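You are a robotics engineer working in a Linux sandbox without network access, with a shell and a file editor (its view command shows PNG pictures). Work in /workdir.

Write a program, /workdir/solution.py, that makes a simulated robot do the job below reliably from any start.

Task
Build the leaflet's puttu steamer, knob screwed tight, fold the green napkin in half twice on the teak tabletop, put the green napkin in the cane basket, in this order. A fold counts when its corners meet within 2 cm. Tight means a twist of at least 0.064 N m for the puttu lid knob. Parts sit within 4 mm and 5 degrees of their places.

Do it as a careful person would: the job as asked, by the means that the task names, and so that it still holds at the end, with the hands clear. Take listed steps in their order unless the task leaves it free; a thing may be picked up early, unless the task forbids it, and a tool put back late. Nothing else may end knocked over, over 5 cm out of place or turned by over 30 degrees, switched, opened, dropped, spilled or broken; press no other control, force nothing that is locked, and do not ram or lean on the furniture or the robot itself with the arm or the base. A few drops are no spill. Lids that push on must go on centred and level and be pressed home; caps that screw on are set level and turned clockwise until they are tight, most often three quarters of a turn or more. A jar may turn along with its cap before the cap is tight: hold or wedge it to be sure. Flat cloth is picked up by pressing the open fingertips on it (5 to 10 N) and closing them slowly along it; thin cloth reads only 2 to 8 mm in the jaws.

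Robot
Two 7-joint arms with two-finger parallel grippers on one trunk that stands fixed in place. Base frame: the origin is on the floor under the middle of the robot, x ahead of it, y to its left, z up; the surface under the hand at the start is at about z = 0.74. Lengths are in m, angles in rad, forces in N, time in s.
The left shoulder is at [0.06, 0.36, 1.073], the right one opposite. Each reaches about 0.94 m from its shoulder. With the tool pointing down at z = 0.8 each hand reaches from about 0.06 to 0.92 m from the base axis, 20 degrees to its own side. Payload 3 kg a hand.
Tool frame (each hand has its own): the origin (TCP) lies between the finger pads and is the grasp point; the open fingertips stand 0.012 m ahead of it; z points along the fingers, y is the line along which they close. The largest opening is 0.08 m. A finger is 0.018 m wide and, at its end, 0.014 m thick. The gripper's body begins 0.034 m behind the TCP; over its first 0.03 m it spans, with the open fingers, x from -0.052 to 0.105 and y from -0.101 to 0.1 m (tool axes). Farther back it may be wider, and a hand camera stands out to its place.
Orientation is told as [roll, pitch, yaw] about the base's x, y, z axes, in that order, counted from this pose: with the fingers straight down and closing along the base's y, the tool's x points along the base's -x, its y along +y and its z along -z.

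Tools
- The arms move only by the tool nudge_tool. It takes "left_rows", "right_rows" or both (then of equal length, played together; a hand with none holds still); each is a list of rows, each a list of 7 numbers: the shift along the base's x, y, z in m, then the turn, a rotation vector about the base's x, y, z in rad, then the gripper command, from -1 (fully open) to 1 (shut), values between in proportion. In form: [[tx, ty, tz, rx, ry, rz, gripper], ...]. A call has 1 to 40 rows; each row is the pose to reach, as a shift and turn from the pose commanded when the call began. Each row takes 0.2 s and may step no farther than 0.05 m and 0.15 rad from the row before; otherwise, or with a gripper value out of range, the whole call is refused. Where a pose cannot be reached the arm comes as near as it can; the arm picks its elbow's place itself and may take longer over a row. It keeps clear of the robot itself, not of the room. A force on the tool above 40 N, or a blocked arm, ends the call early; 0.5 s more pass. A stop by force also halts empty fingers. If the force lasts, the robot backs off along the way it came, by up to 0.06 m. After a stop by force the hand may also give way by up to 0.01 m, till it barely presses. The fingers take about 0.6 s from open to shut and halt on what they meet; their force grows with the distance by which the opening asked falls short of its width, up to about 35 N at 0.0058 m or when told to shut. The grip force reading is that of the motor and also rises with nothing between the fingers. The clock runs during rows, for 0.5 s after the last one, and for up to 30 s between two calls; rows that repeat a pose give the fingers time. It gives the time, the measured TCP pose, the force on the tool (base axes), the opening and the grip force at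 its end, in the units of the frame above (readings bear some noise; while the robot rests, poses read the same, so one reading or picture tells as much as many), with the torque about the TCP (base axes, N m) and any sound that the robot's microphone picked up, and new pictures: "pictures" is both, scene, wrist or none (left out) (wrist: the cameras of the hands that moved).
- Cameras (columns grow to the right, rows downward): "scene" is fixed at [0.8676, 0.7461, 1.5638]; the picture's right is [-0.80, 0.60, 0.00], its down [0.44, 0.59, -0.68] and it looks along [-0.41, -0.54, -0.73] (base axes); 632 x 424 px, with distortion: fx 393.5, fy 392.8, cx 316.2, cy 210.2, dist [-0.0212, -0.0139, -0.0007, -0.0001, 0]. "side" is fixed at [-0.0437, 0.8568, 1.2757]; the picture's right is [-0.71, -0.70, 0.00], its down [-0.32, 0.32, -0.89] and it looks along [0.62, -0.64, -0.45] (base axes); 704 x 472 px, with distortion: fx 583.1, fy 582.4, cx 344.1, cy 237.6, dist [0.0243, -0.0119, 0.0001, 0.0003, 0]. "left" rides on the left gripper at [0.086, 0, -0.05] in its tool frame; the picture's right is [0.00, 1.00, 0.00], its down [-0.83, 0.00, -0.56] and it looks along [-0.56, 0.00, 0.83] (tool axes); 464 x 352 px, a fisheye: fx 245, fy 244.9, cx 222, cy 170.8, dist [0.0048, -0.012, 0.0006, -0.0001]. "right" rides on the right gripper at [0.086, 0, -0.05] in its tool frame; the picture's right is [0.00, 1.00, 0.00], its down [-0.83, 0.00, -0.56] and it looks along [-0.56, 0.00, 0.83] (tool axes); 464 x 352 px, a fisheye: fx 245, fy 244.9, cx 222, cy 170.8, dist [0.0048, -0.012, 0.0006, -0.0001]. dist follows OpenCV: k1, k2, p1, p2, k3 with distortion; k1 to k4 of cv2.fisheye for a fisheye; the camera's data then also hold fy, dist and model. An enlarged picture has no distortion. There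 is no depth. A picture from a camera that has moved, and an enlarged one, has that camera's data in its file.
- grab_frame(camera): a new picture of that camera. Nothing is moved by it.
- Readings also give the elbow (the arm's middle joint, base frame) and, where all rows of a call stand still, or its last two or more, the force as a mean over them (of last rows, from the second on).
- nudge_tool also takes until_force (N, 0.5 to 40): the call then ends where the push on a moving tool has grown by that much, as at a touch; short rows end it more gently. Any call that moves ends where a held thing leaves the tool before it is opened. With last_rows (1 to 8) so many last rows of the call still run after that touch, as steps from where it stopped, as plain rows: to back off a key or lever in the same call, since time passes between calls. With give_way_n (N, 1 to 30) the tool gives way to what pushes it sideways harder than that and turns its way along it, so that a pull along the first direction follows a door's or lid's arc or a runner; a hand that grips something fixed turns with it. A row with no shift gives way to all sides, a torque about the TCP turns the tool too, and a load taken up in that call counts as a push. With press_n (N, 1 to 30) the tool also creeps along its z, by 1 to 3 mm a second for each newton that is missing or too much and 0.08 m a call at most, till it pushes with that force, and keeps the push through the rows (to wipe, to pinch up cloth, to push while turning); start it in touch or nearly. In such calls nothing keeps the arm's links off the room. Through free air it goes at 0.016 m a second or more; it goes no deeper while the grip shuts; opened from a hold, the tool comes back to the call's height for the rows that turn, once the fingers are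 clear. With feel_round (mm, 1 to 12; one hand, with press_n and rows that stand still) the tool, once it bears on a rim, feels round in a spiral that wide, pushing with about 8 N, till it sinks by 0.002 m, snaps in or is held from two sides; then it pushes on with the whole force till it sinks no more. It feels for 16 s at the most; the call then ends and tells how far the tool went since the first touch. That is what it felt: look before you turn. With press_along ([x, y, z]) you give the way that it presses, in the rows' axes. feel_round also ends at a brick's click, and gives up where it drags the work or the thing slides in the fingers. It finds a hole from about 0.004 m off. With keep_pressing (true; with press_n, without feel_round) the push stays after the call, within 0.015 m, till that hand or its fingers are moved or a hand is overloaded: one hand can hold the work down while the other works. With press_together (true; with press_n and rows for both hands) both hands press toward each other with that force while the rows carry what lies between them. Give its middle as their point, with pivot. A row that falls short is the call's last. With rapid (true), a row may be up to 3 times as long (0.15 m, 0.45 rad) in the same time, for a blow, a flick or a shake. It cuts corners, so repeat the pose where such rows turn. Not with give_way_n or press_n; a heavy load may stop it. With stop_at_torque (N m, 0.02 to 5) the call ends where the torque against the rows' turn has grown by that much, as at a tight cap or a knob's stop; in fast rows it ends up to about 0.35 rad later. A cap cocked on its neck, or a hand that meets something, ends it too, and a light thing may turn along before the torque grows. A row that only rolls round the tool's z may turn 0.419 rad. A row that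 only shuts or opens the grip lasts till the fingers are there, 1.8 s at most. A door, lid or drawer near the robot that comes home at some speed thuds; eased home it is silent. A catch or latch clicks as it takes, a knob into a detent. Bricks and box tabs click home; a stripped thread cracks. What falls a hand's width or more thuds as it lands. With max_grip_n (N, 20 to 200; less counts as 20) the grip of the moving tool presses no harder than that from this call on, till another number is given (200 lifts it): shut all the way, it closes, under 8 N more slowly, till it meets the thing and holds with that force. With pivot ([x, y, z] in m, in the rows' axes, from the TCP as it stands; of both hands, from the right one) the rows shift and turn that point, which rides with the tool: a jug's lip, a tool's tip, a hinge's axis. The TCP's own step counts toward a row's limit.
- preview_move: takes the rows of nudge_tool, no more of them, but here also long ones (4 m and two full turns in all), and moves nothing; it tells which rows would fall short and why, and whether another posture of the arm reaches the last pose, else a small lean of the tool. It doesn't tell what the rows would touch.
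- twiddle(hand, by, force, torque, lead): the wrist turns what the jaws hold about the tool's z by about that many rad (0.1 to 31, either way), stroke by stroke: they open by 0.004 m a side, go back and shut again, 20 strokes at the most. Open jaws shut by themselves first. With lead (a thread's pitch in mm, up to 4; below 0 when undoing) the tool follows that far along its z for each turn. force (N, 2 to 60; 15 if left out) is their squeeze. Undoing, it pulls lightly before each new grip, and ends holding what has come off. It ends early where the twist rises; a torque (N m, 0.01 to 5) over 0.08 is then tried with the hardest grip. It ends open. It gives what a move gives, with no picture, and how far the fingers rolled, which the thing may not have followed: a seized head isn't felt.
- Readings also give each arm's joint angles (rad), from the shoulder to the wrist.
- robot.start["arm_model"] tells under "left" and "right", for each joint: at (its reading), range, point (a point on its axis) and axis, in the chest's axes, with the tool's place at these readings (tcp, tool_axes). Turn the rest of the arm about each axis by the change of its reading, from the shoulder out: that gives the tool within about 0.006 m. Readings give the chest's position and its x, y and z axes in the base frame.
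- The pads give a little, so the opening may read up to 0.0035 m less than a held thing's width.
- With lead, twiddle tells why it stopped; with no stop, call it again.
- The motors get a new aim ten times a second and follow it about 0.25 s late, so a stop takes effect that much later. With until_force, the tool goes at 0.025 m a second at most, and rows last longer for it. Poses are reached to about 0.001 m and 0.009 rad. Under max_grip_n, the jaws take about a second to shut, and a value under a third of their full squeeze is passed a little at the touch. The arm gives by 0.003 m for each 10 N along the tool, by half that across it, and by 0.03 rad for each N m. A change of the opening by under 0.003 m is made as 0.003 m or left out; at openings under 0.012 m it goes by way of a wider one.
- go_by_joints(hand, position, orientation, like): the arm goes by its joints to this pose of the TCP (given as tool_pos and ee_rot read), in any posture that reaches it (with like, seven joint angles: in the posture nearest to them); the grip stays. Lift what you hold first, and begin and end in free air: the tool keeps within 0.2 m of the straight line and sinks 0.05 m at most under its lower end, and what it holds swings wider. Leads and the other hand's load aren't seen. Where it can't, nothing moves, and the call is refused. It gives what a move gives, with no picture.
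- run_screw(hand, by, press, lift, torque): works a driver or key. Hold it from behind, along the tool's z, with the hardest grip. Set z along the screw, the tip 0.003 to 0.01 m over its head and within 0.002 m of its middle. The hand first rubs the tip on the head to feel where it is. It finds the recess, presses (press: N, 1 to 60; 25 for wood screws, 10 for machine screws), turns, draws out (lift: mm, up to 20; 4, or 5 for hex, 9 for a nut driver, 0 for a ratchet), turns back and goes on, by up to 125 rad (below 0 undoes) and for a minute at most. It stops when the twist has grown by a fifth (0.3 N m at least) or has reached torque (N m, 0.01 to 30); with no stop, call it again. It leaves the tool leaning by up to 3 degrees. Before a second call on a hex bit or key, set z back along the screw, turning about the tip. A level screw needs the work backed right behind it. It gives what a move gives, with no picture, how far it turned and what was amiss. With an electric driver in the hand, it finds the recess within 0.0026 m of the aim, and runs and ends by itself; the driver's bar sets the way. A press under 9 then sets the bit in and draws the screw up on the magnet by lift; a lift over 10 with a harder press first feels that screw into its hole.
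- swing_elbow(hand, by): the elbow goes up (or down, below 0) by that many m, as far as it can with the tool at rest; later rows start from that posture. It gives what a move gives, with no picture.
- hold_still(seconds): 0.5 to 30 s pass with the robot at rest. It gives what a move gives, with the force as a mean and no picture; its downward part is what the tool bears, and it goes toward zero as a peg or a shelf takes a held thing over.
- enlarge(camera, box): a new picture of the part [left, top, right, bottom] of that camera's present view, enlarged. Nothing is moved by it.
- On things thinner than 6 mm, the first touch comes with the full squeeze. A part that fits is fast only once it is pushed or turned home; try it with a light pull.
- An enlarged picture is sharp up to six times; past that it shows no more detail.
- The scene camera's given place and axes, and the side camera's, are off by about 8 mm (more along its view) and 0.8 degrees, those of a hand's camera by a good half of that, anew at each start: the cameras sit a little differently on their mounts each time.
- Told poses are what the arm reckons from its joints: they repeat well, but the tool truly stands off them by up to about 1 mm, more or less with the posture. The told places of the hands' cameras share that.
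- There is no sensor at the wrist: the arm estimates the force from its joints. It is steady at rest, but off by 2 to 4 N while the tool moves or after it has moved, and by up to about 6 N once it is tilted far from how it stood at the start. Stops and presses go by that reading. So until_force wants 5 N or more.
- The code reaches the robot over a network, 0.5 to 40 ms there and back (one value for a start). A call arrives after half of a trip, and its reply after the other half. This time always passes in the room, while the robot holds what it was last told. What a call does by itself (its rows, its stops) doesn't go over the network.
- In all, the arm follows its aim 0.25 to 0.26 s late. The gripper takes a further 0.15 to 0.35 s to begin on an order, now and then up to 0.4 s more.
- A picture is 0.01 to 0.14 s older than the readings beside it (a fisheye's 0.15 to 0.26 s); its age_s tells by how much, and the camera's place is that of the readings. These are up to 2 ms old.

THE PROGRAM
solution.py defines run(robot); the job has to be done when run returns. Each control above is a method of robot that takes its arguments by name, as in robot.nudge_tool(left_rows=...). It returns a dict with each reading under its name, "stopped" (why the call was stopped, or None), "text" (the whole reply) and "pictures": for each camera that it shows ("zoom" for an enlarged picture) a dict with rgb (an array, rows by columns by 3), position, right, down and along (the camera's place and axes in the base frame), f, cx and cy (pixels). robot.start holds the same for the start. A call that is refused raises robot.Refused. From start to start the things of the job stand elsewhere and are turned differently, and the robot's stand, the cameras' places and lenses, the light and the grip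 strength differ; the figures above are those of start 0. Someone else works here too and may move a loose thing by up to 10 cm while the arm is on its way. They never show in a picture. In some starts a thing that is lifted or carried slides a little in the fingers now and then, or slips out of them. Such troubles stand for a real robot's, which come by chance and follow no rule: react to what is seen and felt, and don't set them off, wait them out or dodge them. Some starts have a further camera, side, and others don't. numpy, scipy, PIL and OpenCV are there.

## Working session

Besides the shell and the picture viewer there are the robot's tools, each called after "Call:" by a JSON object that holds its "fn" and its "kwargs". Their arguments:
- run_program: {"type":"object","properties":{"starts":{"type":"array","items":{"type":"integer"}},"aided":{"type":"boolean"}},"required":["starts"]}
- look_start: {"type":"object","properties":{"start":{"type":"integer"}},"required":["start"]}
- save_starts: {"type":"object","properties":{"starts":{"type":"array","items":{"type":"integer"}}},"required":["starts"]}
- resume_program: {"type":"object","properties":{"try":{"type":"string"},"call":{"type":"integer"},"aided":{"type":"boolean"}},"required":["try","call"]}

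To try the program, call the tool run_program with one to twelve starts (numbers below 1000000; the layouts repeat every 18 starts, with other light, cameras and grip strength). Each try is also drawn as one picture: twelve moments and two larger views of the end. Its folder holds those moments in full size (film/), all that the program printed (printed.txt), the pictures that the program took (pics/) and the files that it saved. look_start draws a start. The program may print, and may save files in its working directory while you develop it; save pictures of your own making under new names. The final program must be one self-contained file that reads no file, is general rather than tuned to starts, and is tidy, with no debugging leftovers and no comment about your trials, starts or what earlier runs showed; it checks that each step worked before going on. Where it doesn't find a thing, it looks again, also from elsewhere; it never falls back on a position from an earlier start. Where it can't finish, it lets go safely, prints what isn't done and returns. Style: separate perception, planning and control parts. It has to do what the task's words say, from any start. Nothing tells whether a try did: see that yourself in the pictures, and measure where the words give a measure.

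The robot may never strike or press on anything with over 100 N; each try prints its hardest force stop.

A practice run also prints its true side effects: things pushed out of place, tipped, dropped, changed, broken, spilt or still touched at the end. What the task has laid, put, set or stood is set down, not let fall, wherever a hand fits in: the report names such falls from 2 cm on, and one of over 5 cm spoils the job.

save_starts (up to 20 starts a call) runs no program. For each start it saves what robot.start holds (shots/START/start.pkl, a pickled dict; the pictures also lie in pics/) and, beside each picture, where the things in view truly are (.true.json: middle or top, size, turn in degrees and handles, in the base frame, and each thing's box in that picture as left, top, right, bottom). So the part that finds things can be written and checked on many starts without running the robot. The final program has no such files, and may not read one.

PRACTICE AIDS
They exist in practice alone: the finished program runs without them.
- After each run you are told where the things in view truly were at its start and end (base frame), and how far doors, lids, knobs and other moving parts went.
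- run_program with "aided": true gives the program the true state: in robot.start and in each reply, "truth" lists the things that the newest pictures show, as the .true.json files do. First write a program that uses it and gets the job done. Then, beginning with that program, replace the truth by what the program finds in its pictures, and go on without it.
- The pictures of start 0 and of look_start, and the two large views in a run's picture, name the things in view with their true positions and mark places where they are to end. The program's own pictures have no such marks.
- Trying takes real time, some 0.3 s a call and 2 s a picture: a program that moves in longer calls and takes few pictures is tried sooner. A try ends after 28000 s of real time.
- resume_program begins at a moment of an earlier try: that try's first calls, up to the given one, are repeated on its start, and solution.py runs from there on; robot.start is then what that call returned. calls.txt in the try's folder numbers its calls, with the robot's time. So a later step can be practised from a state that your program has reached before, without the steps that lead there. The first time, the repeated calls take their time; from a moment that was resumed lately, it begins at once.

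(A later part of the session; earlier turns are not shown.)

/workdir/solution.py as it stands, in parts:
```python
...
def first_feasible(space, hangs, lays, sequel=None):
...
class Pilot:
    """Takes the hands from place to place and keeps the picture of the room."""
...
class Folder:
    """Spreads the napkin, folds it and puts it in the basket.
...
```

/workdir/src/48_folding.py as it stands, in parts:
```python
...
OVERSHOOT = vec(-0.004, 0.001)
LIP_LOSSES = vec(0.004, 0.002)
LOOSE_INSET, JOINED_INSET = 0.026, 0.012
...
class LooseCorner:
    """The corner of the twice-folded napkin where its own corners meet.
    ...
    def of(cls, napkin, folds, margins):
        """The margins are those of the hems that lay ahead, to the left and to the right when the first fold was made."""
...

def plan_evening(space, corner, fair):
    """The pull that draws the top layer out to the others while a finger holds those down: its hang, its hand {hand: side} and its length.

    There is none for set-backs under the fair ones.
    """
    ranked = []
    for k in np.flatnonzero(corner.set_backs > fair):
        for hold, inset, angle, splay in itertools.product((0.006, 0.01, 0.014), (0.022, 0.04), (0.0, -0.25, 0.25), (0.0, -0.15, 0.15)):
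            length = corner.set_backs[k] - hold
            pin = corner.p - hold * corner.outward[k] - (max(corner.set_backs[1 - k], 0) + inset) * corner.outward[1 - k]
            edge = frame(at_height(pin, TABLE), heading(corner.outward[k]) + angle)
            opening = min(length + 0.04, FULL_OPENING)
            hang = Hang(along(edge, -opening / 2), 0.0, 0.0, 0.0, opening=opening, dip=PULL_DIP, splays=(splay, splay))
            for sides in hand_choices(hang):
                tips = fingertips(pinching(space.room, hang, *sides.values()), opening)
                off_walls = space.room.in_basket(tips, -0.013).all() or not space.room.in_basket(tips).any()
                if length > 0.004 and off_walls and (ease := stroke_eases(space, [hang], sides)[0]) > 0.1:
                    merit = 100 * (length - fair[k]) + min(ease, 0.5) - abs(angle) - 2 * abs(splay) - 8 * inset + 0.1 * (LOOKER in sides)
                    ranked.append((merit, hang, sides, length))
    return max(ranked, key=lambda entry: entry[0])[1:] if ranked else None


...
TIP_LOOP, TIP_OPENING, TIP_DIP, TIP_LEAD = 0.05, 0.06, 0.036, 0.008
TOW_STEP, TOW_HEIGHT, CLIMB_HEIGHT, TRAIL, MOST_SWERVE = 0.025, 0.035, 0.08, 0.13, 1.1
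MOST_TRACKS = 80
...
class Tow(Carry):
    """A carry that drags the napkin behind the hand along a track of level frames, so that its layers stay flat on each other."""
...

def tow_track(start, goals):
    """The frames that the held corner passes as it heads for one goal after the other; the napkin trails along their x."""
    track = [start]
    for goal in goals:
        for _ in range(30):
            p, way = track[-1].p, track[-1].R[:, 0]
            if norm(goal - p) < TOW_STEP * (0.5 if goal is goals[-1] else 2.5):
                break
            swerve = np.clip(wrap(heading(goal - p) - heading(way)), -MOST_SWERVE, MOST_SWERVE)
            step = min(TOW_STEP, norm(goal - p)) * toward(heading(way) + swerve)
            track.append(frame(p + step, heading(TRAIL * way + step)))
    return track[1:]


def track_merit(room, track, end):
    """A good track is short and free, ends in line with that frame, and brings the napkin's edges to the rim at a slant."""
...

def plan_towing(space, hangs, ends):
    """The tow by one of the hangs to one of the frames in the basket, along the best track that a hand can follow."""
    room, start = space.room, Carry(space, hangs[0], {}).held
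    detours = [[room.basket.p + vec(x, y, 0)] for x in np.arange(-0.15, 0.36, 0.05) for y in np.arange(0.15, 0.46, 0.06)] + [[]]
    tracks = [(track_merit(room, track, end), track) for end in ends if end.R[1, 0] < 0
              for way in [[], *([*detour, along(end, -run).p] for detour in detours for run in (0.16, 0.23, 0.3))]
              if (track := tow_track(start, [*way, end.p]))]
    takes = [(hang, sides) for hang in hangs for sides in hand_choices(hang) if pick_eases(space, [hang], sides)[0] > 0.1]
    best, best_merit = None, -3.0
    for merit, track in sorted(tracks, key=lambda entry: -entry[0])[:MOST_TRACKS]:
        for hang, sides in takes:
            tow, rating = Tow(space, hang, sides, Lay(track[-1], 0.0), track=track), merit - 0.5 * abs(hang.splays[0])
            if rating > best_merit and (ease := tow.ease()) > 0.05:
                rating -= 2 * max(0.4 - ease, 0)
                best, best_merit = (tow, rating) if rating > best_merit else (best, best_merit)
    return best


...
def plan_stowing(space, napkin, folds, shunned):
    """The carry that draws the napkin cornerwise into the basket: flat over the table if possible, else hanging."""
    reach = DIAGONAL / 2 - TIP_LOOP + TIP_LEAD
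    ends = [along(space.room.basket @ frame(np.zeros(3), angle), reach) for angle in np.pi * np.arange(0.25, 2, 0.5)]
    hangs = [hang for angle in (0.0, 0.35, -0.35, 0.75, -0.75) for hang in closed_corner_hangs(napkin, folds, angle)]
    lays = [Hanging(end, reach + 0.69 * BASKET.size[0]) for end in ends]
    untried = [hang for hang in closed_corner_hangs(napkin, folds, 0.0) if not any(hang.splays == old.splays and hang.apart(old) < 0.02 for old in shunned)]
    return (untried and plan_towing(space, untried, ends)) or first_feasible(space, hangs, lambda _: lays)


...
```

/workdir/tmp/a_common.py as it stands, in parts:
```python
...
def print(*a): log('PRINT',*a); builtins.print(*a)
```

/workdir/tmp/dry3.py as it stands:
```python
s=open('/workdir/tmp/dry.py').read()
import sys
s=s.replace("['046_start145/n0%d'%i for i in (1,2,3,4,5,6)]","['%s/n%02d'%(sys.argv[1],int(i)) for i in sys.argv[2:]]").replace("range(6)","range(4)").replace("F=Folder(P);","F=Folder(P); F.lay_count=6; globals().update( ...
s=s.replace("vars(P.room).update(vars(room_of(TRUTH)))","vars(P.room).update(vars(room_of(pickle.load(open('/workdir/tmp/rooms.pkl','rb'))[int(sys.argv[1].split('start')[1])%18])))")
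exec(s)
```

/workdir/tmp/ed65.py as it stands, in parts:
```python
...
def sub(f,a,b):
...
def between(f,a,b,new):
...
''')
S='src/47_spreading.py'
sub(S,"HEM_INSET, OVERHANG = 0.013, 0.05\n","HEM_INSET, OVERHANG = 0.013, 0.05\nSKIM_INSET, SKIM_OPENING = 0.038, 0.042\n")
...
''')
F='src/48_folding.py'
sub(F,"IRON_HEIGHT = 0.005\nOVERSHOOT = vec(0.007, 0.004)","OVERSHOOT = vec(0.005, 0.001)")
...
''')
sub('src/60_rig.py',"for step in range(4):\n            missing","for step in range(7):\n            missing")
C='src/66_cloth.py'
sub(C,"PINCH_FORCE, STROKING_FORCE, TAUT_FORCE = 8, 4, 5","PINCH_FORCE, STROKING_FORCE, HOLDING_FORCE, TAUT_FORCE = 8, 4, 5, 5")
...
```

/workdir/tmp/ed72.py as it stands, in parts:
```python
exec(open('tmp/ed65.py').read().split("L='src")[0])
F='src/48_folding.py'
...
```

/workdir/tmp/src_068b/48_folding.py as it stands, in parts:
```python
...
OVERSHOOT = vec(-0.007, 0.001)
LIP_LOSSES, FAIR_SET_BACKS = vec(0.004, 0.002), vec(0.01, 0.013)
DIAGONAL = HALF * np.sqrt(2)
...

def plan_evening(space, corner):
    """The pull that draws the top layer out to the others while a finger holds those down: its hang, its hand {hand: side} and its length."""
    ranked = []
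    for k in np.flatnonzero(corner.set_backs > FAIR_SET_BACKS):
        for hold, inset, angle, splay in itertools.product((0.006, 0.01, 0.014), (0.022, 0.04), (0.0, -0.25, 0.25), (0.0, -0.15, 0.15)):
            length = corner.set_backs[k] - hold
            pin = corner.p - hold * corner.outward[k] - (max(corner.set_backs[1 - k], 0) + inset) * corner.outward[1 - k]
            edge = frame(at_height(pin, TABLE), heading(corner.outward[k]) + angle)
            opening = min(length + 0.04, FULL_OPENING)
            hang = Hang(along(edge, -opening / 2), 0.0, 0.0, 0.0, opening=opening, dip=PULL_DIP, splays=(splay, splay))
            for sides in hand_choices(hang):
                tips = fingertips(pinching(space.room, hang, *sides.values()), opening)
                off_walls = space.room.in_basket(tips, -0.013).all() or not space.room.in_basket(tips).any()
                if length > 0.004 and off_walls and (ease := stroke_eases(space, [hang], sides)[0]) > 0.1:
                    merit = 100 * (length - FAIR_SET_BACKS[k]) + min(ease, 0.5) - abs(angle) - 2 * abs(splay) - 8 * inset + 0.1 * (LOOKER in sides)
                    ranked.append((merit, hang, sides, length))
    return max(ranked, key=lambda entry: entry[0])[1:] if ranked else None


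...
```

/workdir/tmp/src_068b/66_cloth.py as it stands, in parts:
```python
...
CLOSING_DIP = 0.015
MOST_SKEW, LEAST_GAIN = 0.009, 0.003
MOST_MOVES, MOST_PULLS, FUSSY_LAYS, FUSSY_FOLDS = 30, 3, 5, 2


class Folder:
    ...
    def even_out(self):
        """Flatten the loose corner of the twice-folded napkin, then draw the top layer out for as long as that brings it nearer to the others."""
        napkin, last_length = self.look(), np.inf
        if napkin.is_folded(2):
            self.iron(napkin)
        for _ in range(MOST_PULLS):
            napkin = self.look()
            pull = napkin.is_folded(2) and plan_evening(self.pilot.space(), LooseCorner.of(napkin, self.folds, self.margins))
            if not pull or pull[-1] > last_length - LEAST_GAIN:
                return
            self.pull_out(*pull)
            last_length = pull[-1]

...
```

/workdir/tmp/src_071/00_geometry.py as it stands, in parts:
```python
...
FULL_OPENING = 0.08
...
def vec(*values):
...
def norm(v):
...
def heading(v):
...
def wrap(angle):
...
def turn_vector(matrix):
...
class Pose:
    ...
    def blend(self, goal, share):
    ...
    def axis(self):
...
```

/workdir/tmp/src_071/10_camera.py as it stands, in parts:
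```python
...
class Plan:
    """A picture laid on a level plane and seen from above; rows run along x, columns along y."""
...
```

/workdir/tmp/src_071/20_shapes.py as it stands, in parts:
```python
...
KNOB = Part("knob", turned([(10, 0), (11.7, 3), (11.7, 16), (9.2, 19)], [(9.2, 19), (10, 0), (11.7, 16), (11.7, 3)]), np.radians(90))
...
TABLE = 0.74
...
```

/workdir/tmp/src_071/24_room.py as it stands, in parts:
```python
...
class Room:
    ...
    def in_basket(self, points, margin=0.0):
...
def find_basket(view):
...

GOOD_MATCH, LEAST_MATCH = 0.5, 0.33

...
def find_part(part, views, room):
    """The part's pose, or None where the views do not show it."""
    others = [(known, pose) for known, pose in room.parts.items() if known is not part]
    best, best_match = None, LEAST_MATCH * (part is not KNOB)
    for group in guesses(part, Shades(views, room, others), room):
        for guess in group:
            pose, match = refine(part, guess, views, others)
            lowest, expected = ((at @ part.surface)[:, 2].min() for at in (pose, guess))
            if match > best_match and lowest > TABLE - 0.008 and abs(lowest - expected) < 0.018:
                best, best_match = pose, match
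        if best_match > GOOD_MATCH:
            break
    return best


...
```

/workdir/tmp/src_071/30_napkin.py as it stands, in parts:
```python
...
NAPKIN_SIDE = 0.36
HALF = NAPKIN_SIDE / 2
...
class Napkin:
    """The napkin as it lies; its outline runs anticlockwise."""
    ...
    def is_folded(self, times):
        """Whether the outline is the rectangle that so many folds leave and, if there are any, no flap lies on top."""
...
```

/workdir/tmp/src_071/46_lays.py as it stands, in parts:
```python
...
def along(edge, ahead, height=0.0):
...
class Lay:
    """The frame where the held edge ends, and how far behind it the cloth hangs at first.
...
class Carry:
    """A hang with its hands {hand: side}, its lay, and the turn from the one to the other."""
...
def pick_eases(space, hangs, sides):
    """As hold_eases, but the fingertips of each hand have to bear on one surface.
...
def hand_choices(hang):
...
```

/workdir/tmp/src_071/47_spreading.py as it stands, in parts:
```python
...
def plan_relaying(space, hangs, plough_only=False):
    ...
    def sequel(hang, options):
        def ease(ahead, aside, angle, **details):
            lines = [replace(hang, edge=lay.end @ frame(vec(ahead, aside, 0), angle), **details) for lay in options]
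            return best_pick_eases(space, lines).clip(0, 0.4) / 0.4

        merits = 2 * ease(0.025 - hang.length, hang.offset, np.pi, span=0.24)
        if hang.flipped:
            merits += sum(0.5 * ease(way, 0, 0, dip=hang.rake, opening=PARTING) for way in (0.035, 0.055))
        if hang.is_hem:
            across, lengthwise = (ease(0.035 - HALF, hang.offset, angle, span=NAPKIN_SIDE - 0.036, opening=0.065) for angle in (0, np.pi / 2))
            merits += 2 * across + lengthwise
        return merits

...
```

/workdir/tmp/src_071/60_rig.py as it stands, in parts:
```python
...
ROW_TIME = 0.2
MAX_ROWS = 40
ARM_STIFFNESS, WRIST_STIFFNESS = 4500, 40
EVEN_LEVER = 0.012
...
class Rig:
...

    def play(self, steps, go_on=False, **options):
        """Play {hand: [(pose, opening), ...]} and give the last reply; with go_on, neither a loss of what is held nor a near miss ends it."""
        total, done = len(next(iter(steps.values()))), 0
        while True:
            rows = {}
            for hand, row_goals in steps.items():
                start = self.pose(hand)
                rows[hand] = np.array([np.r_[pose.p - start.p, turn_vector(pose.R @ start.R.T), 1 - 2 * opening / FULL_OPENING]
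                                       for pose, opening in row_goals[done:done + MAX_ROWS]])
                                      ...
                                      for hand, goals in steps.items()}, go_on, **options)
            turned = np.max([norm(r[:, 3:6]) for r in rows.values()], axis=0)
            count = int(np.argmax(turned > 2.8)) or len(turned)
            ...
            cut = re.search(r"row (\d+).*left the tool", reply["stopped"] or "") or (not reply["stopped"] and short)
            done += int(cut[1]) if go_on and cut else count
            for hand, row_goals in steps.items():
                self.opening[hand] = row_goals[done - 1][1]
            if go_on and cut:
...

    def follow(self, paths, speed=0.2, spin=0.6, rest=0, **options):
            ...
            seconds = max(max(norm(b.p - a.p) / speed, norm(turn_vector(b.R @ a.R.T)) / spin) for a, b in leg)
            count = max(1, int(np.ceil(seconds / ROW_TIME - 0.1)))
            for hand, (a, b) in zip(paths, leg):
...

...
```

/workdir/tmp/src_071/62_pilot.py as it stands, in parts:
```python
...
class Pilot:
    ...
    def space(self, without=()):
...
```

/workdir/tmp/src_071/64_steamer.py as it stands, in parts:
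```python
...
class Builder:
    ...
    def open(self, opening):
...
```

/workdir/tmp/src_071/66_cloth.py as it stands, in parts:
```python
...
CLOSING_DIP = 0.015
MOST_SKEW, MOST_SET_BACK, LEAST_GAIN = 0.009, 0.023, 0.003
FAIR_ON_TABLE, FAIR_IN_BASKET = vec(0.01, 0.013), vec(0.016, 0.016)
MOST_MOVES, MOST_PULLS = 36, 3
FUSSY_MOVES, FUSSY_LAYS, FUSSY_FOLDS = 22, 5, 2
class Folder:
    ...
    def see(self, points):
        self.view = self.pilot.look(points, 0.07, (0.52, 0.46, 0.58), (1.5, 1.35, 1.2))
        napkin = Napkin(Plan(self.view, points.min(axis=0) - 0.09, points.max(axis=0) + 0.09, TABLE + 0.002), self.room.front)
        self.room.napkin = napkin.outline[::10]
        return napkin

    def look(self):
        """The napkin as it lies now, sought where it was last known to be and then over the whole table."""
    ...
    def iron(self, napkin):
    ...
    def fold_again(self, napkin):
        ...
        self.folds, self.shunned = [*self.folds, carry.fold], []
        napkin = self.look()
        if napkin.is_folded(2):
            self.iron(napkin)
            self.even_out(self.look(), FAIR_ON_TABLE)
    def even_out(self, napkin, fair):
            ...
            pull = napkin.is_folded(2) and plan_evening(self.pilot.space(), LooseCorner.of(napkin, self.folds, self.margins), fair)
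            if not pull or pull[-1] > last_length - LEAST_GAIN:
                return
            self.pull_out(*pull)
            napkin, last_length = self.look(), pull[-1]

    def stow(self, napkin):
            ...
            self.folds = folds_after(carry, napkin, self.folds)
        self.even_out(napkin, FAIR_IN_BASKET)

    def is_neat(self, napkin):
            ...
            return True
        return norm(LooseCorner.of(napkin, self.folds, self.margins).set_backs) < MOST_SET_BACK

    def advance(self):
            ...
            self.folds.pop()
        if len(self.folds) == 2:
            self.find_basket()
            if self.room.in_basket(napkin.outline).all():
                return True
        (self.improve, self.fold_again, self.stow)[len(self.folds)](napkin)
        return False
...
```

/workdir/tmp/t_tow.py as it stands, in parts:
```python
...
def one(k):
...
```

```bash
cd /workdir; cat > tmp/ed73.py <<'EOF'
exec(open('tmp/ed65.py').read().split("L='src")[0])
F='src/48_folding.py'; C='src/66_cloth.py'; G='src/60_rig.py'; S='src/47_spreading.py'; R='src/24_room.py'
sub(G,'MAX_ROWS = 40\n','MAX_ROWS, MAX_STEP, MAX_TURN = 40, 0.048, 0.145\n')
between(G,'            rows = {}\n            for hand, row_goals in steps.items():','            turned = np.max','''            rows, lead = self.rows_to({hand: row_goals[done:] for hand, row_goals in steps.items()})
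''')
sub(G,'            done += int(cut[1]) if go_on and cut else count\n','            done += max((int(cut[1]) if go_on and cut else count) - lead, 1)\n')
sub(G,'''    def play(self, steps''','''    def rows_to(self, steps):
        """The rows of one call for the first of these steps, and how many of them only lead up to a first step that is too long."""
        firsts = [(self.pose(hand), goals[0][0]) for hand, goals in steps.items()]
        lead = int(max(max(norm(b.p - a.p) / MAX_STEP, norm(turn_vector(b.R @ a.R.T)) / MAX_TURN) for a, b in firsts))
        rows = {}
        for (hand, goals), (start, first) in zip(steps.items(), firsts):
            goals = [(start.blend(first, (i + 1) / (lead + 1)), goals[0][1]) for i in range(lead)] + list(goals)
            rows[hand] = np.array([np.r_[pose.p - start.p, turn_vector(pose.R @ start.R.T), 1 - 2 * opening / FULL_OPENING]
                                   for pose, opening in goals[:MAX_ROWS]])
        return rows, lead

    def play(self, steps''')
sub(F,'LIP_LOSSES = vec(0.004, 0.002)','LIP_LOSSES, FAIR_SET_BACKS = vec(0.004, 0.002), vec(0.01, 0.013)')
sub(F,'def plan_evening(space, corner, fair):','def plan_evening(space, corner):')
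sub(F,'''its hang, its hand {hand: side} and its length.

    There is none for set-backs under the fair ones.
    """
    ranked = []
    for k in np.flatnonzero(corner.set_backs > fair):''','''its hang, its hand {hand: side} and its length."""
    ranked = []
    for k in np.flatnonzero(corner.set_backs > FAIR_SET_BACKS):''')
sub(F,'length - fair[k]','length - FAIR_SET_BACKS[k]')
sub(F,'0.025, 0.035, 0.08, 0.13, 1.1','0.025, 0.035, 0.08, 0.15, 1.1')
sub(C,'''MOST_SKEW, MOST_SET_BACK, LEAST_GAIN = 0.009, 0.023, 0.003
FAIR_ON_TABLE, FAIR_IN_BASKET = vec(0.01, 0.013), vec(0.016, 0.016)
MOST_MOVES, MOST_PULLS = 36, 3''','''MOST_SKEW, LEAST_GAIN = 0.009, 0.003
MOST_SET_BACK_ON_TABLE, MOST_SET_BACK_IN_BASKET = 0.0155, 0.022
MOST_MOVES, MOST_PULLS, BASKET_CHECKS_APART = 36, 3, 6''')
between(C,'''        napkin = self.look()
        if napkin.is_folded(2):
            self.iron(napkin)''','            if not pull or','''        self.even_out(self.look())

    def even_out(self, napkin):
        """Flatten the loose corner of the twice-folded napkin, then draw the top layer out for as long as that brings it nearer to the others."""
        if not napkin.is_folded(2):
            return
        self.iron(napkin)
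        last_length = np.inf
        for _ in range(MOST_PULLS):
            napkin = self.look()
            pull = napkin.is_folded(2) and plan_evening(self.pilot.space(), LooseCorner.of(napkin, self.folds, self.margins))
''')
sub(C,'            napkin, last_length = self.look(), pull[-1]','            last_length = pull[-1]')
sub(C,'self.even_out(napkin, FAIR_IN_BASKET)','self.even_out(napkin)')
sub(C,'''        return norm(LooseCorner.of(napkin, self.folds, self.margins).set_backs) < MOST_SET_BACK
''','''        most = MOST_SET_BACK_IN_BASKET if self.room.in_basket(napkin.middle) else MOST_SET_BACK_ON_TABLE
        return norm(LooseCorner.of(napkin, self.folds, self.margins).set_backs) < most
''')
sub(C,'''        if len(self.folds) == 2:
            self.find_basket()
            if self.room.in_basket(napkin.outline).all():
                return True
''','''        if len(self.folds) == 2 or self.move_count % BASKET_CHECKS_APART == 1:
            self.find_basket()
        if len(self.folds) == 2 and self.room.in_basket(napkin.outline).all():
            return True
''')
sub(C,'''        self.view = self.pilot.look(points, 0.07, (0.52, 0.46, 0.58), (1.5, 1.35, 1.2))
        napkin = Napkin(Plan(self.view,''','''        view = self.pilot.look(points, 0.07, (0.52, 0.46, 0.58), (1.5, 1.35, 1.2))
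        napkin = Napkin(Plan(view,''')
sub(S,'''            across, lengthwise = (ease(0.035 - HALF, hang.offset, angle, span=NAPKIN_SIDE - 0.036, opening=0.065) for angle in (0, np.pi / 2))
            merits += 2 * across + lengthwise
''','''            merits += sum(ease(0.035 - HALF, hang.offset + aside, angle, span=NAPKIN_SIDE - 0.036, opening=0.065)
                          for aside, angle in ((-0.012, 0), (0.012, 0), (0, np.pi / 2)))
''')
sub(R,'GOOD_MATCH, LEAST_MATCH = 0.5, 0.33','GOOD_MATCH, LEAST_MATCH, TIPPED_HANDICAP = 0.5, 0.33, 0.15')
sub(R,'''    """The part's pose, or None where the views do not show it."""''','''    """The part's pose, or None where the views do not show it; only the knob is as likely to lie as to stand."""''')
sub(R,'    best, best_match = None, LEAST_MATCH * (part is not KNOB)\n','    best, best_score = None, 0.0\n')
sub(R,'''            if match > best_match and lowest > TABLE - 0.008 and abs(lowest - expected) < 0.018:
                best, best_match = pose, match
        if best_match > GOOD_MATCH:''','''            score = match if part is KNOB else (match > LEAST_MATCH) * (match - TIPPED_HANDICAP * (pose.axis[2] < 0.5))
            if score > best_score and lowest > TABLE - 0.008 and abs(lowest - expected) < 0.018:
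                best, best_score = pose, score
        if best_score > GOOD_MATCH:''')
EOF
python tmp/ed73.py; grep -n "MAX_STEP\|MAX_TURN" src/*.py | head; (timeout 100 python tmp/t_tow.py > tmp/tow.log 2>&1 &) ; cat src/64_steamer.py
```

```text
src/60_rig.py:6:MAX_ROWS, MAX_STEP, MAX_TURN = 40, 0.048, 0.145
src/60_rig.py:49:        lead = int(max(max(norm(b.p - a.p) / MAX_STEP, norm(turn_vector(b.R @ a.R.T)) / MAX_TURN) for a, b in firsts))
# ---------------------------------------------------------------------------
# Control: the steamer
# ---------------------------------------------------------------------------

TOUCH_FORCE = 6
SEAT_TOLERANCE = 0.0035
THREAD_TURNS, THREAD_PITCH = 3, 0.001
ROLL_SPEED = 0.7
MOST_REGRIPS, MOST_MISHAPS = 6, 10


class Builder:
    """Stacks the parts on one upright axis.

    Each part is drawn onto the tool's axis by two grips a quarter turn apart; the height at which it then comes
    to rest on the stack tells whether it is in its seat.
    """

    def __init__(self, pilot):
        self.pilot, self.rig, self.room = pilot, pilot.rig, pilot.room
        self.stack, self.foot, self.grip, self.last_setting = [], None, None, None

    @property
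    def tool(self):
        return self.rig.pose(BUILDER)

    @property
    def joints(self):
        return self.rig.joints(BUILDER)

    def locate(self, part):
        return settled(self.room, part, self.pilot.locate(part))

    def is_holding(self):
        width = self.rig.width(BUILDER)
        return self.grip is not None and width > 0.0005 and abs(width - self.grip.width) < (0.0025 if self.grip.part is KNOB else 0.005)

    def check_hold(self):
        if not self.is_holding():
            raise StepFailed(f"the {self.grip.part.name} is not in the fingers")

    def creep(self, goal):
        """Move slowly to the goal; tells whether a touch ended the move."""
        return bool(self.rig.follow({BUILDER: [goal]}, speed=0.022, until_force=TOUCH_FORCE)["stopped"])

    def press(self, force, rows=4):
        return self.rig.play({BUILDER: [(self.tool, self.rig.opening[BUILDER])] * rows}, press_n=force)

    def close(self, grip):
        self.grip = grip
        self.rig.jaws([BUILDER], grip.asked, grip.asked)
        if not self.is_holding():
            self.rig.jaws([BUILDER], grip.asked, grip.asked)
        self.check_hold()

    def open(self, opening):
        self.rig.jaws([BUILDER], opening, opening)
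        self.grip = None

    def withdraw(self):
        """Open the fingers, draw them off and open them wide."""
        if self.grip is not None:
            self.open(self.grip.ready if self.grip.asked else min(self.grip.ready, self.grip.width + 0.014))
        self.rig.follow({BUILDER: [backed(self.tool)]}, speed=0.12)
        self.rig.opening[BUILDER] = FULL_OPENING
        self.rig.follow({BUILDER: [self.pilot.space().lifted(BUILDER, self.tool, self.tool.p[2] + 0.02)]}, speed=0.04)

    def grasp(self, grip, pose):
        """Bring the fingers round the part that has this pose, and close them."""
        goal = pose @ grip.tool
        self.pilot.travel(BUILDER, backed(goal))
        self.open(grip.ready)
        self.rig.move(BUILDER, backed(goal, 0.04), within=0.001, speed=0.1)
        if self.creep(goal) and norm(self.tool.p - goal.p) > 0.004:
            raise StepFailed(f"the fingers ran into something on the way to the {grip.part.name}")
        self.close(grip)

    def bob(self):
        """Lift the held part off its support and stand it there again, so that it follows the fingers."""
        start = self.tool
        self.rig.follow({BUILDER: [start.raised(0.003), start]}, speed=0.01)

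    def grasp_centred(self, first, second, pose):
        self.grasp(first, pose)
        self.bob()
        self.open(first.ready)
        self.rig.move(BUILDER, Pose(self.tool.p, (pose @ second.tool).R), within=0.0006, spin=ROLL_SPEED)
        self.close(second)

    def carry(self, path):
        part = self.grip.part
        try:
            self.rig.move(BUILDER, path[0], speed=0.06)
            self.check_hold()
            self.rig.move(BUILDER, *path[1:], within=0.001, speed=0.16, spin=ROLL_SPEED)
        finally:
            self.room.parts[part] = self.tool @ self.grip.tool.inverse()
        self.check_hold()

    def lower(self, goal):
        """Lower the held part till it bears; gives the tool's height over the goal."""
        if not self.creep(goal.raised(0.012)):
            self.rig.move(BUILDER, goal.raised(0.011), within=0.0004, speed=0.02)
        for _ in range(2):
            touched = self.rig.follow({BUILDER: [goal.raised(-0.012)]}, speed=0.012, until_force=TOUCH_FORCE)["stopped"]
            if not touched or self.tool.p[2] < goal.p[2] + 0.006:
                break
        if touched:
            self.press(TOUCH_FORCE, 3)
        self.check_hold()
        self.room.parts[self.grip.part] = self.tool @ self.grip.tool.inverse()
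        return self.tool.p[2] - goal.p[2]

    def set_down(self, goal, path):
        self.carry(path)
        self.lower(goal)
        self.withdraw()

    def clear_hand(self):
        """After a mishap: set down what is still held, on a free spot or else right below, and take the hand away."""
        if self.is_holding():
            try:
                transfer = plan_setting_down(self.pilot.space([self.grip.part]), self.grip, self.tool)
                if transfer:
                    return self.set_down(*transfer)
            except StepFailed as trouble:
                print(f"Setting a part down: {trouble}.")
        if self.is_holding():
            self.creep(Pose(at_height(self.tool.p, TABLE), self.tool.R))
        self.withdraw()

    def relocate(self, part, pose, spots=None):
        grip, transfer = plan_relocation(self.pilot.space([part]), part, pose, self.joints, spots)
        self.grasp(grip, pose)
        self.set_down(*transfer)

    def take(self, part):
        """End up holding the part upright and on the tool's axis."""
        for _ in range(MOST_REGRIPS):
            pose = self.locate(part)
            grips = stands_firm(self.room, part, pose) and plan_centring(self.pilot.space([part]), part, pose, self.joints)
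            if grips:
                return self.grasp_centred(*grips, pose)
            self.relocate(part, pose)
        raise StepFailed(f"the {part.name} could not be stood upright")

    def note_axis(self, point):
        """Take the steamer's axis to run through the point."""
        self.foot = at_height(point, self.room.floor(point))
        for part in self.stack:
            self.room.parts[part] = frame(self.foot + UP * SEAT_HEIGHTS[part], heading(self.room.parts[part].R[:, 0]))

    def check_stack(self):
        """See how much of the steamer stands, and where."""
        while self.stack:
            top = CUP if self.stack[-1] is SIEVE else self.stack[-1]
            pose = self.pilot.locate(top)
            in_seat = angle_between(pose.axis, UP) < 0.2 and abs(self.room.rise(pose.p) - SEAT_HEIGHTS[top]) < 0.012
            if in_seat and (top is not POT or stands_firm(self.room, POT, pose)):
                return self.note_axis(pose @ (UP * top.body.rims[0, 1]))
            del self.stack[self.stack.index(top):]

    def stand_pot(self):
        self.relocate(POT, self.locate(POT), [building_site(self.pilot.space([POT]))])
        self.stack = [POT]
        self.check_stack()

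    def snap_cup(self):
        """Press the cup home, held as it is and then, if need be, with shut fingers on its floor."""
        snapped = "snap" in self.press(30, 7)["text"]
        if not snapped:
            self.press(TOUCH_FORCE)
            self.open(0.0)
            self.creep(self.tool.raised(-0.022))
            snapped = "snap" in self.press(30, 9)["text"]
        self.press(TOUCH_FORCE)
        if not snapped:
            raise StepFailed("the cup did not click onto the nozzle")

    def roll(self, point, angle, push=None):
        """Turn the tool at a point of the steamer's axis, anticlockwise for an angle above 0; pushing, it keeps its own height."""
        count = int(abs(angle) / 2.6) + 1
        start = heading(-self.tool.R[:, 0])
        for share in np.arange(1, count + 1) / count:
            axes = pointing_down(start + share * angle)
            if push is None:
                self.rig.move(BUILDER, Pose(point, axes), within=0.0012, spin=ROLL_SPEED)
            elif self.rig.follow({BUILDER: [Pose(at_height(point, self.tool.p[2]), axes)]}, spin=ROLL_SPEED, press_n=push)["stopped"]:
                raise StepFailed("the hand was stopped while it turned the knob")

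    def screw(self, axis, angle):
        """Turn the held knob down by the angle, stroke by stroke; the push keeps the lid from turning along."""
        arm, grip = self.rig.arms[BUILDER], self.grip
        while angle > 0.05:
            if self.joints[6] - arm.low[6] - 0.3 < min(angle, 1.0):
                point = at_height(axis, self.tool.p[2])
                self.open(grip.width + 0.012)
                self.rig.move(BUILDER, self.tool.raised(0.003))
                self.roll(point, min(arm.high[6] - 0.3 - self.joints[6], angle))
                self.close(grip)
            stroke = min(self.joints[6] - arm.low[6] - 0.3, angle)
            angle -= stroke
            self.roll(axis, -stroke, 15 if angle < 2 else 8)

    def tighten_knob(self, axis):
        """Screw the knob down till the cup turns along, which under the push takes well over the twist asked for."""
        grip, start = self.grip, self.tool.p[2]
        self.screw(axis, 2 * np.pi * THREAD_TURNS + 1.0)
        for _ in range(3):
            end, before = self.tool, self.room.parts[CUP]
            self.withdraw()
            views = self.pilot.look_round(np.array([before @ (UP * 0.05)]), 0.11, (0.24, 0.28), (1.0, 0.85, 1.15), 2)
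            self.room.parts[CUP] = with_handle(CUP, before, views)
            if angle_between(self.room.parts[CUP].R[:, 0], before.R[:, 0]) > 0.3:
                return
            self.grasp(grip, Pose(at_height(axis, end.p[2]), end.R) @ grip.tool.inverse())
            self.screw(axis, 4.0)
        sunk = start - self.tool.p[2]
        self.withdraw()
        if sunk < 0.7 * THREAD_TURNS * THREAD_PITCH:
            raise StepFailed("the knob does not screw down")

    def seat(self, goal):
        """Lower the held part into its seat, feeling round for it if the part comes to rest on a rim."""
        height = self.lower(goal)
        if SEAT_TOLERANCE < height < 0.012:
            self.rig.play({BUILDER: [(self.tool, self.grip.asked)] * 3}, press_n=8, feel_round=4)
            self.press(TOUCH_FORCE, 3)
            height = self.tool.p[2] - goal.p[2]
            self.note_axis(self.tool.p)
        self.check_hold()
        if abs(height) > SEAT_TOLERANCE:
            raise StepFailed(f"the {self.grip.part.name} came to rest {1000 * height:.0f} mm off the height of its seat")

    def add(self, part):
        self.take(part)
        goals = settings(self.grip, self.foot + UP * (SEAT_HEIGHTS[part] + {CUP: 0.001, KNOB: THREAD_TURNS * THREAD_PITCH}.get(part, 0.0)))
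        space = self.pilot.space([part])
        transfer = part is KNOB and plan_transfer(space, self.grip, self.tool, [Pose(goals[0].p, self.last_setting.R)])
        transfer = transfer or plan_transfer(space, self.grip, self.tool, goals)
        if not transfer:
            raise StepFailed(f"there is no way to carry the {part.name} to the steamer")
        self.last_setting, path = transfer
        self.carry(path)
        self.seat(self.last_setting)
        if part is KNOB:
            self.tighten_knob(self.tool.p)
        else:
            if part is CUP:
                self.snap_cup()
            self.withdraw()
        self.stack.append(part)

    def recover(self, part):
        """Get the part off the steamer, and see how much of that still stands."""
        self.clear_hand()
        pose = self.pilot.locate(part)
        if self.room.rise(pose.p) > 0.06:
            self.relocate(part, pose)
        self.check_stack()

    def build(self):
        mishaps, troubled = 0, None
        while len(self.stack) < len(PARTS):
            part = troubled or PARTS[len(self.stack)]
            try:
                if troubled:
                    self.recover(part)
                    troubled = None
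                elif part is POT:
                    self.stand_pot()
                else:
                    self.add(part)
            except StepFailed as trouble:
                print(f"Building the steamer: {trouble}.")
                mishaps, troubled = mishaps + 1, part
                if mishaps > MOST_MISHAPS:
                    self.clear_hand()
                    raise
```

```bash
cd /workdir; sed -i 's|seconds / ROW_TIME - 0.1)|seconds / ROW_TIME - 0.05)|' src/60_rig.py; cat >> tmp/c_common.py <<'EOF'
_plook=Pilot.look
def plook(P,*a,**k):
    Folder.view=v=_plook(P,*a,**k); return v
Pilot.look=plook
EOF
cat tmp/cl_short.py tmp/c_common.py tmp/e_c6.py | dev/exp.sh; python dev/lint.py solution.py | head; sed -i 's/MOST_SET_BACK=1/MOST_SET_BACK_ON_TABLE=1,MOST_SET_BACK_IN_BASKET=1/' tmp/dry3.py; timeout 100 python tmp/dry3.py 064_start204 6 7 7 8 8 8 8 11 11 11 11 11 11 11 2>&1 | tail -5; grep -v "  #" tmp/dry/log.txt | cut -c1-100 | grep -E "PLAN|IRON|PULL|PRINT"; cat tmp/tow.log
```

```text
unused local spacing in subdivided 251
unused local points in contains 318
unused local margin in contains 318
unused local views in fit 440
unused local spread in fit 440
unused local hiding in fit 440
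unused local values in moved 447
unused local placed in misses 456
unused local model in agreement 472
unused local pose in agreement 472
False
False
False
True
 PLAN fold span 0.315 85>90 [220, 136] run 0.27  lr
 IRON
PRINT False
 PLAN turn span 0.140 -7>-11 [122, 54] run 0.00 (0.0, 0.15) lr
 IRON
 PULL left 37 dir -110 dip 0.022 0.0 9 [8] [[0.0, 0.0]] [-0.022]
PRINT False
 PLAN stow span 0.000 22>-129 [131, -362] run 0.00 (0.0, 0.0) r
 IRON
 PULL left 26 dir 9 dip 0.022 0.0 9 [13] [[0.0, 0.0]] [-0.022]
PRINT False
PRINT True
0 ({'right': -1}, (0.0, 0.0), 40) ['Tow', np.float64(0.84), 0.06] 1s
1 ({'left': 1}, (0.0, 0.0), 34) ['Tow', np.float64(1.0), 0.09] 1s
2 ({'left': 1}, (0.0, 0.0), 36) ['Tow', np.float64(0.43), 0.16] 6s
3 ({'right': -1}, (0.0, 0.0), 33) ['Tow', np.float64(1.0), 0.14] 3s
4 ({'left': 1}, (0.0, 0.0), 18) ['Tow', np.float64(0.66), 0.2] 1s
5 None ['Carry', np.float64(1.0), False] 1s
6 ({'right': -1}, (0.0, 0.0), 42) ['Tow', np.float64(0.61), 0.11] 2s
7 ({'left': -1}, (0.0, 0.0), 27) ['Tow', np.float64(1.0), 0.23] 1s
8 ({'left': 1}, (0.0, 0.0), 35) ['Tow', np.float64(1.0), 0.01] 2s
9 ({'left': 1}, (0.0, 0.0), 34) ['Tow', np.float64(1.0), 0.07] 2s
10 ({'left': 1}, (0.0, 0.0), 36) ['Tow', np.float64(1.0), 0.07] 1s
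11 ({'left': 1}, (-0.3, -0.3), 34) ['Tow', np.float64(0.35), 0.05] 2s
12 ({'right': -1}, (0.0, 0.0), 35) ['Tow', np.float64(0.59), 0.09] 1s
13 ({'right': -1}, (0.0, 0.0), 16) ['Tow', np.float64(1.0), 0.1] 1s
14 None ['Carry', np.float64(1.0), False] 42s
15 ({'left': 1}, (0.0, 0.0), 40) ['Tow', np.float64(0.89), 0.18] 1s
16 ({'left': 1}, (0.0, 0.0), 37) ['Tow', np.float64(0.6), 0.04] 2s
17 ({'left': 1}, (0.0, 0.0), 32) ['Tow', np.float64(0.94), 0.06] 2s
```

```bash
cd /workdir; cat > tmp/t_tow2.py <<'EOF'
exec(open('/workdir/tmp/t_tow.py').read().split("import multiprocessing")[0])
def plan_towing(space,hangs,ends):
    room, start = space.room, Carry(space, hangs[0], {}).held
    detours = [[room.basket.p + vec(x, y, 0)] for x in np.arange(-0.15, 0.36, 0.05) for y in np.arange(0.15, 0.58, 0.06)] + [[]]
    tracks = [(track_merit(room, track, end), track, j, way) for j,end in enumerate(ends) if end.R[1, 0] < 0.3
              for way in [[], *([*detour, along(end, -run).p] for detour in detours for run in (0.16, 0.23, 0.3))]
              if (track := tow_track(start, [*way, end.p]))]
    takes = [(hang, sides) for hang in hangs for sides in hand_choices(hang) if pick_eases(space, [hang], sides)[0] > 0.1]
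    print([(h.splays[0],s) for h,s in takes], np.round(start.p,2), np.degrees(heading(start.R[:,0])), np.round(room.basket.p,2),room.front)
    for j in range(4):
        for m,t,_,way in sorted([e for e in tracks if e[2]==j],key=lambda e:-e[0])[:24:4]:
            print(j,'%.2f'%m,len(t),[np.round(w[:2],2).tolist() for w in way],'%.0f'%np.degrees(sum(wrap(heading(b.R[:,0])-heading(a.R[:,0])) for a,b in itertools.pairwise([start,*t]))),[round(float(Tow(space,h,s,Lay(t[-1],0.),track=t).ease()),2) for h,s in takes])
import multiprocessing as mp
one(int(sys.argv[1]))
EOF
python tmp/t_tow2.py 5 > tmp/o5 & python tmp/t_tow2.py 14 > tmp/o14; wait; cat tmp/o5 tmp/o14
```

```text
[(0.0, {'left': 1}), (0.0, {'left': -1}), (0.15, {'left': 1}), (0.15, {'left': -1}), (0.15, {'right': 1}), (-0.15, {'left': 1}), (-0.15, {'left': -1}), (-0.15, {'right': -1}), (0.3, {'left': 1}), (0.3, {'left': -1}), (0.3, {'right': 1}), (-0.3, {'left': 1}), (-0.3, {'left': -1}), (-0.3, {'right': -1})] [0.64 0.23 0.74] 143.32008482378166 [ 0.65 -0.13  0.74] 0.395
2 -4.59 48 [[1.0, 0.02], [0.72, -0.1]] -291 [-3.1, -1.0, -3.09, -1.0, -1.0, -3.19, -1.0, -2.0, -3.23, -1.0, -1.0, -0.89, -1.0, -2.08]
2 -4.88 47 [[0.95, 0.02], [0.78, -0.06]] -288 [-3.1, -1.0, -3.09, -1.0, -1.0, -3.19, -1.0, -2.0, -3.23, -1.0, -1.0, -0.79, -1.0, -2.08]
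2 -5.27 47 [[1.0, 0.32], [0.84, -0.03]] -288 [-3.1, -1.0, -3.09, -1.0, -1.0, -3.19, -1.0, -2.07, -3.23, -1.0, -1.0, -0.85, -1.0, -2.15]
2 -5.34 46 [[0.9, 0.32], [0.72, -0.1]] -287 [-3.1, -1.0, -3.09, -1.0, -1.0, -3.19, -1.0, -2.0, -3.23, -1.0, -1.0, -0.79, -1.0, -2.08]
2 -5.34 46 [[0.95, 0.2], [0.72, -0.1]] -287 [-3.1, -1.0, -3.09, -1.0, -1.0, -3.19, -1.0, -2.0, -3.23, -1.0, -1.0, -0.79, -1.0, -2.08]
2 -5.34 46 [[1.0, 0.2], [0.72, -0.1]] -287 [-3.1, -1.0, -3.09, -1.0, -1.0, -3.19, -1.0, -2.0, -3.23, -1.0, -1.0, -0.79, -1.0, -2.08]
3 -1.65 45 [[0.8, 0.38], [0.62, -0.07]] 151 [-1.0, -2.21, -1.0, -2.55, -1.14, -1.0, -2.21, -1.0, -1.0, -1.0, -1.12, -1.0, -1.41, -1.0]
3 -2.33 33 [[0.65, 0.38], [0.58, -0.0]] 155 [-1.0, -0.52, -1.0, -0.47, -0.39, -1.0, -0.57, -1.0, -1.0, -1.0, -0.72, -1.0, -0.64, -1.0]
3 -2.65 39 [[0.75, 0.38], [0.58, -0.0]] 152 [-1.0, -0.46, -1.0, -0.83, -0.81, -1.0, -0.53, -1.0, -1.0, -1.0, -0.76, -1.0, -0.61, -1.0]
3 -2.84 44 [[0.75, 0.44], [0.58, -0.0]] 151 [-1.0, -1.51, -1.0, -2.15, -1.13, -1.0, -0.52, -1.0, -1.0, -1.0, -1.09, -1.0, -0.6, -1.0]
3 -2.99 39 [[0.75, 0.38], [0.55, 0.06]] 154 [-1.0, -0.47, -1.0, -0.83, -0.81, -1.0, -0.53, -1.0, -1.0, -1.0, -0.76, -1.0, -0.61, -1.0]
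3 -3.33 41 [[0.7, 0.44], [0.55, 0.06]] 153 [-1.0, -0.45, -1.0, -0.39, -0.9, -1.0, -0.52, -1.0, -1.0, -1.0, -0.86, -1.0, -0.59, -1.0]
[(0.0, {'left': 1}), (0.0, {'left': -1}), (0.15, {'left': 1}), (0.15, {'left': -1}), (0.15, {'right': 1}), (-0.15, {'left': 1}), (-0.15, {'left': -1}), (-0.15, {'right': -1}), (0.3, {'left': 1}), (0.3, {'left': -1}), (0.3, {'right': 1}), (-0.3, {'left': 1}), (-0.3, {'left': -1}), (-0.3, {'right': -1})] [0.6  0.25 0.74] 135.32008482378168 [ 0.59 -0.15  0.74] 0.345
2 -2.41 47 [[0.89, -0.0], [0.69, -0.05]] -272 [-3.09, -1.0, -3.17, -1.0, -1.0, -2.95, -1.0, -1.77, -3.0, -1.0, -1.0, -2.64, -1.0, -1.85]
2 -2.45 46 [[0.84, 0.06], [0.64, -0.1]] -271 [-3.09, -1.0, -3.17, -1.0, -1.0, -2.95, -1.0, -1.77, -3.0, -1.0, -1.0, -2.64, -1.0, -1.85]
2 -2.45 46 [[0.89, 0.3], [0.64, -0.1]] -271 [-3.09, -1.0, -3.17, -1.0, -1.0, -2.95, -1.0, -1.77, -3.0, -1.0, -1.0, -2.64, -1.0, -1.85]
2 -2.45 46 [[0.94, 0.24], [0.64, -0.1]] -271 [-3.09, -1.0, -3.17, -1.0, -1.0, -2.95, -1.0, -1.77, -3.0, -1.0, -1.0, -2.64, -1.0, -1.85]
2 -2.51 46 [[0.69, 0.24], [0.64, -0.1]] -270 [-3.09, -1.0, -3.17, -1.0, -1.0, -2.95, -1.0, -1.77, -3.0, -1.0, -1.0, -2.64, -1.0, -1.85]
2 -2.51 46 [[0.79, 0.12], [0.64, -0.1]] -270 [-3.09, -1.0, -3.17, -1.0, -1.0, -2.95, -1.0, -1.77, -3.0, -1.0, -1.0, -2.64, -1.0, -1.85]
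3 -2.05 31 [[0.54, 0.36], [0.54, -0.1]] 167 [-1.0, -0.37, -1.0, -0.33, 0.64, -1.0, -0.41, -1.0, -1.0, -1.0, -0.41, -1.0, -0.47, -1.0]
3 -2.20 36 [[0.69, 0.36], [0.49, -0.05]] 167 [-1.0, -0.37, -1.0, -1.0, -0.47, -1.0, -0.41, -1.0, -1.0, -1.0, -0.44, -1.0, -0.47, -1.0]
3 -2.37 36 [[0.69, 0.3], [0.44, -0.0]] 166 [-1.0, -0.36, -1.0, -1.0, -0.47, -1.0, -0.41, -1.0, -1.0, -1.0, -0.44, -1.0, -0.47, -1.0]
3 -2.63 32 [[0.49, 0.36], [0.54, -0.1]] 169 [-1.0, -0.41, -1.0, -1.0, 0.61, -1.0, -0.41, -1.0, -1.0, -1.0, -0.45, -1.0, -0.46, -1.0]
3 -2.66 32 [[0.49, 0.36], [0.49, -0.05]] 169 [-1.0, -0.41, -1.0, -1.0, 0.61, -1.0, -0.41, -1.0, -1.0, -1.0, -0.44, -1.0, -0.46, -1.0]
3 -2.90 30 [[0.64, 0.36], [0.54, -0.1]] 164 [-1.0, -0.37, -1.0, -0.32, 0.7, -1.0, -0.42, -1.0, -1.0, -1.0, -0.3, -1.0, -0.48, -1.0]
```

```bash
cd /workdir; cat > tmp/ed74.py <<'EOF'
exec(open('tmp/ed65.py').read().split("L='src")[0])
F='src/48_folding.py'
sub(F,'''TOW_STEP, TOW_HEIGHT, CLIMB_HEIGHT, TRAIL, MOST_SWERVE = 0.025, 0.035, 0.08, 0.15, 1.1
MOST_TRACKS = 80''','''TOW_STEP, TOW_HEIGHT, CLIMB_HEIGHT = 0.025, 0.035, 0.08
TRAILS, MOST_SWERVE, MOST_TRACKS = (0.15, 0.125), 1.1, 60''')
sub(F,'''def tow_track(start, goals):
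    """The frames that the held corner passes as it heads for one goal after the other; the napkin trails along their x."""''','''def tow_track(start, goals, trail):
    """The frames that the held corner passes as it heads for one goal after the other; the napkin follows along their x like a trailer of that length."""''')
sub(F,'heading(TRAIL * way + step)','heading(trail * way + step)')
sub(F,'def plan_towing(space, hangs, ends):','def plan_towing(space, hangs, ends, trail):')
sub(F,'tow_track(start, [*way, end.p])','tow_track(start, [*way, end.p], trail)')
sub(F,'''    return (untried and plan_towing(space, untried, ends)) or first_feasible(space, hangs, lambda _: lays)
''','''    tows = (plan_towing(space, untried, ends, trail) for trail in TRAILS if untried)
    return next(filter(None, tows), None) or first_feasible(space, hangs, lambda _: lays)
''')
EOF
python tmp/ed74.py; python tmp/t_tow.py 5 14 1; cat src/*.py > solution.py; python dev/lint.py solution.py | grep UNDEF; python -m py_compile solution.py; awk 'length>160' solution.py | wc -l; head -30 solution.py; grep -n -i "debug\|start [0-9]\|trial\|open(" solution.py | grep -v "self.open(\|def open(" | head
```

```text
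5 ({'right': 1}, (0.15, 0.15), 26) ['Tow', np.float64(0.19), 0.0] 6s
14 ({'right': 1}, (0.15, 0.15), 27) ['Tow', np.float64(0.62), 0.22] 49s
1 ({'left': 1}, (0.0, 0.0), 34) ['Tow', np.float64(1.0), 0.09] 1s
0
"""Build the puttu steamer, fold the green napkin twice and lay it in the cane basket.

The file has three parts: perception (pictures to places), planning (places to
hand poses) and control (hand poses to robot calls, each step checked).
"""
import contextlib
import functools
import itertools
import re
from dataclasses import dataclass, field, replace

import cv2
import numpy as np
from scipy import ndimage
from scipy.spatial import cKDTree
from scipy.spatial.transform import Rotation

HANDS = ("left", "right")
UP = np.array([0.0, 0.0, 1.0])
FINGERS_DOWN = np.diag([-1.0, 1.0, -1.0])
FULL_OPENING = 0.08
FINGERTIP = 0.012


class StepFailed(Exception):
    """A step could not be carried out or did not pass its check."""


def other(hand):
    return "right" if hand == "left" else "left"
```

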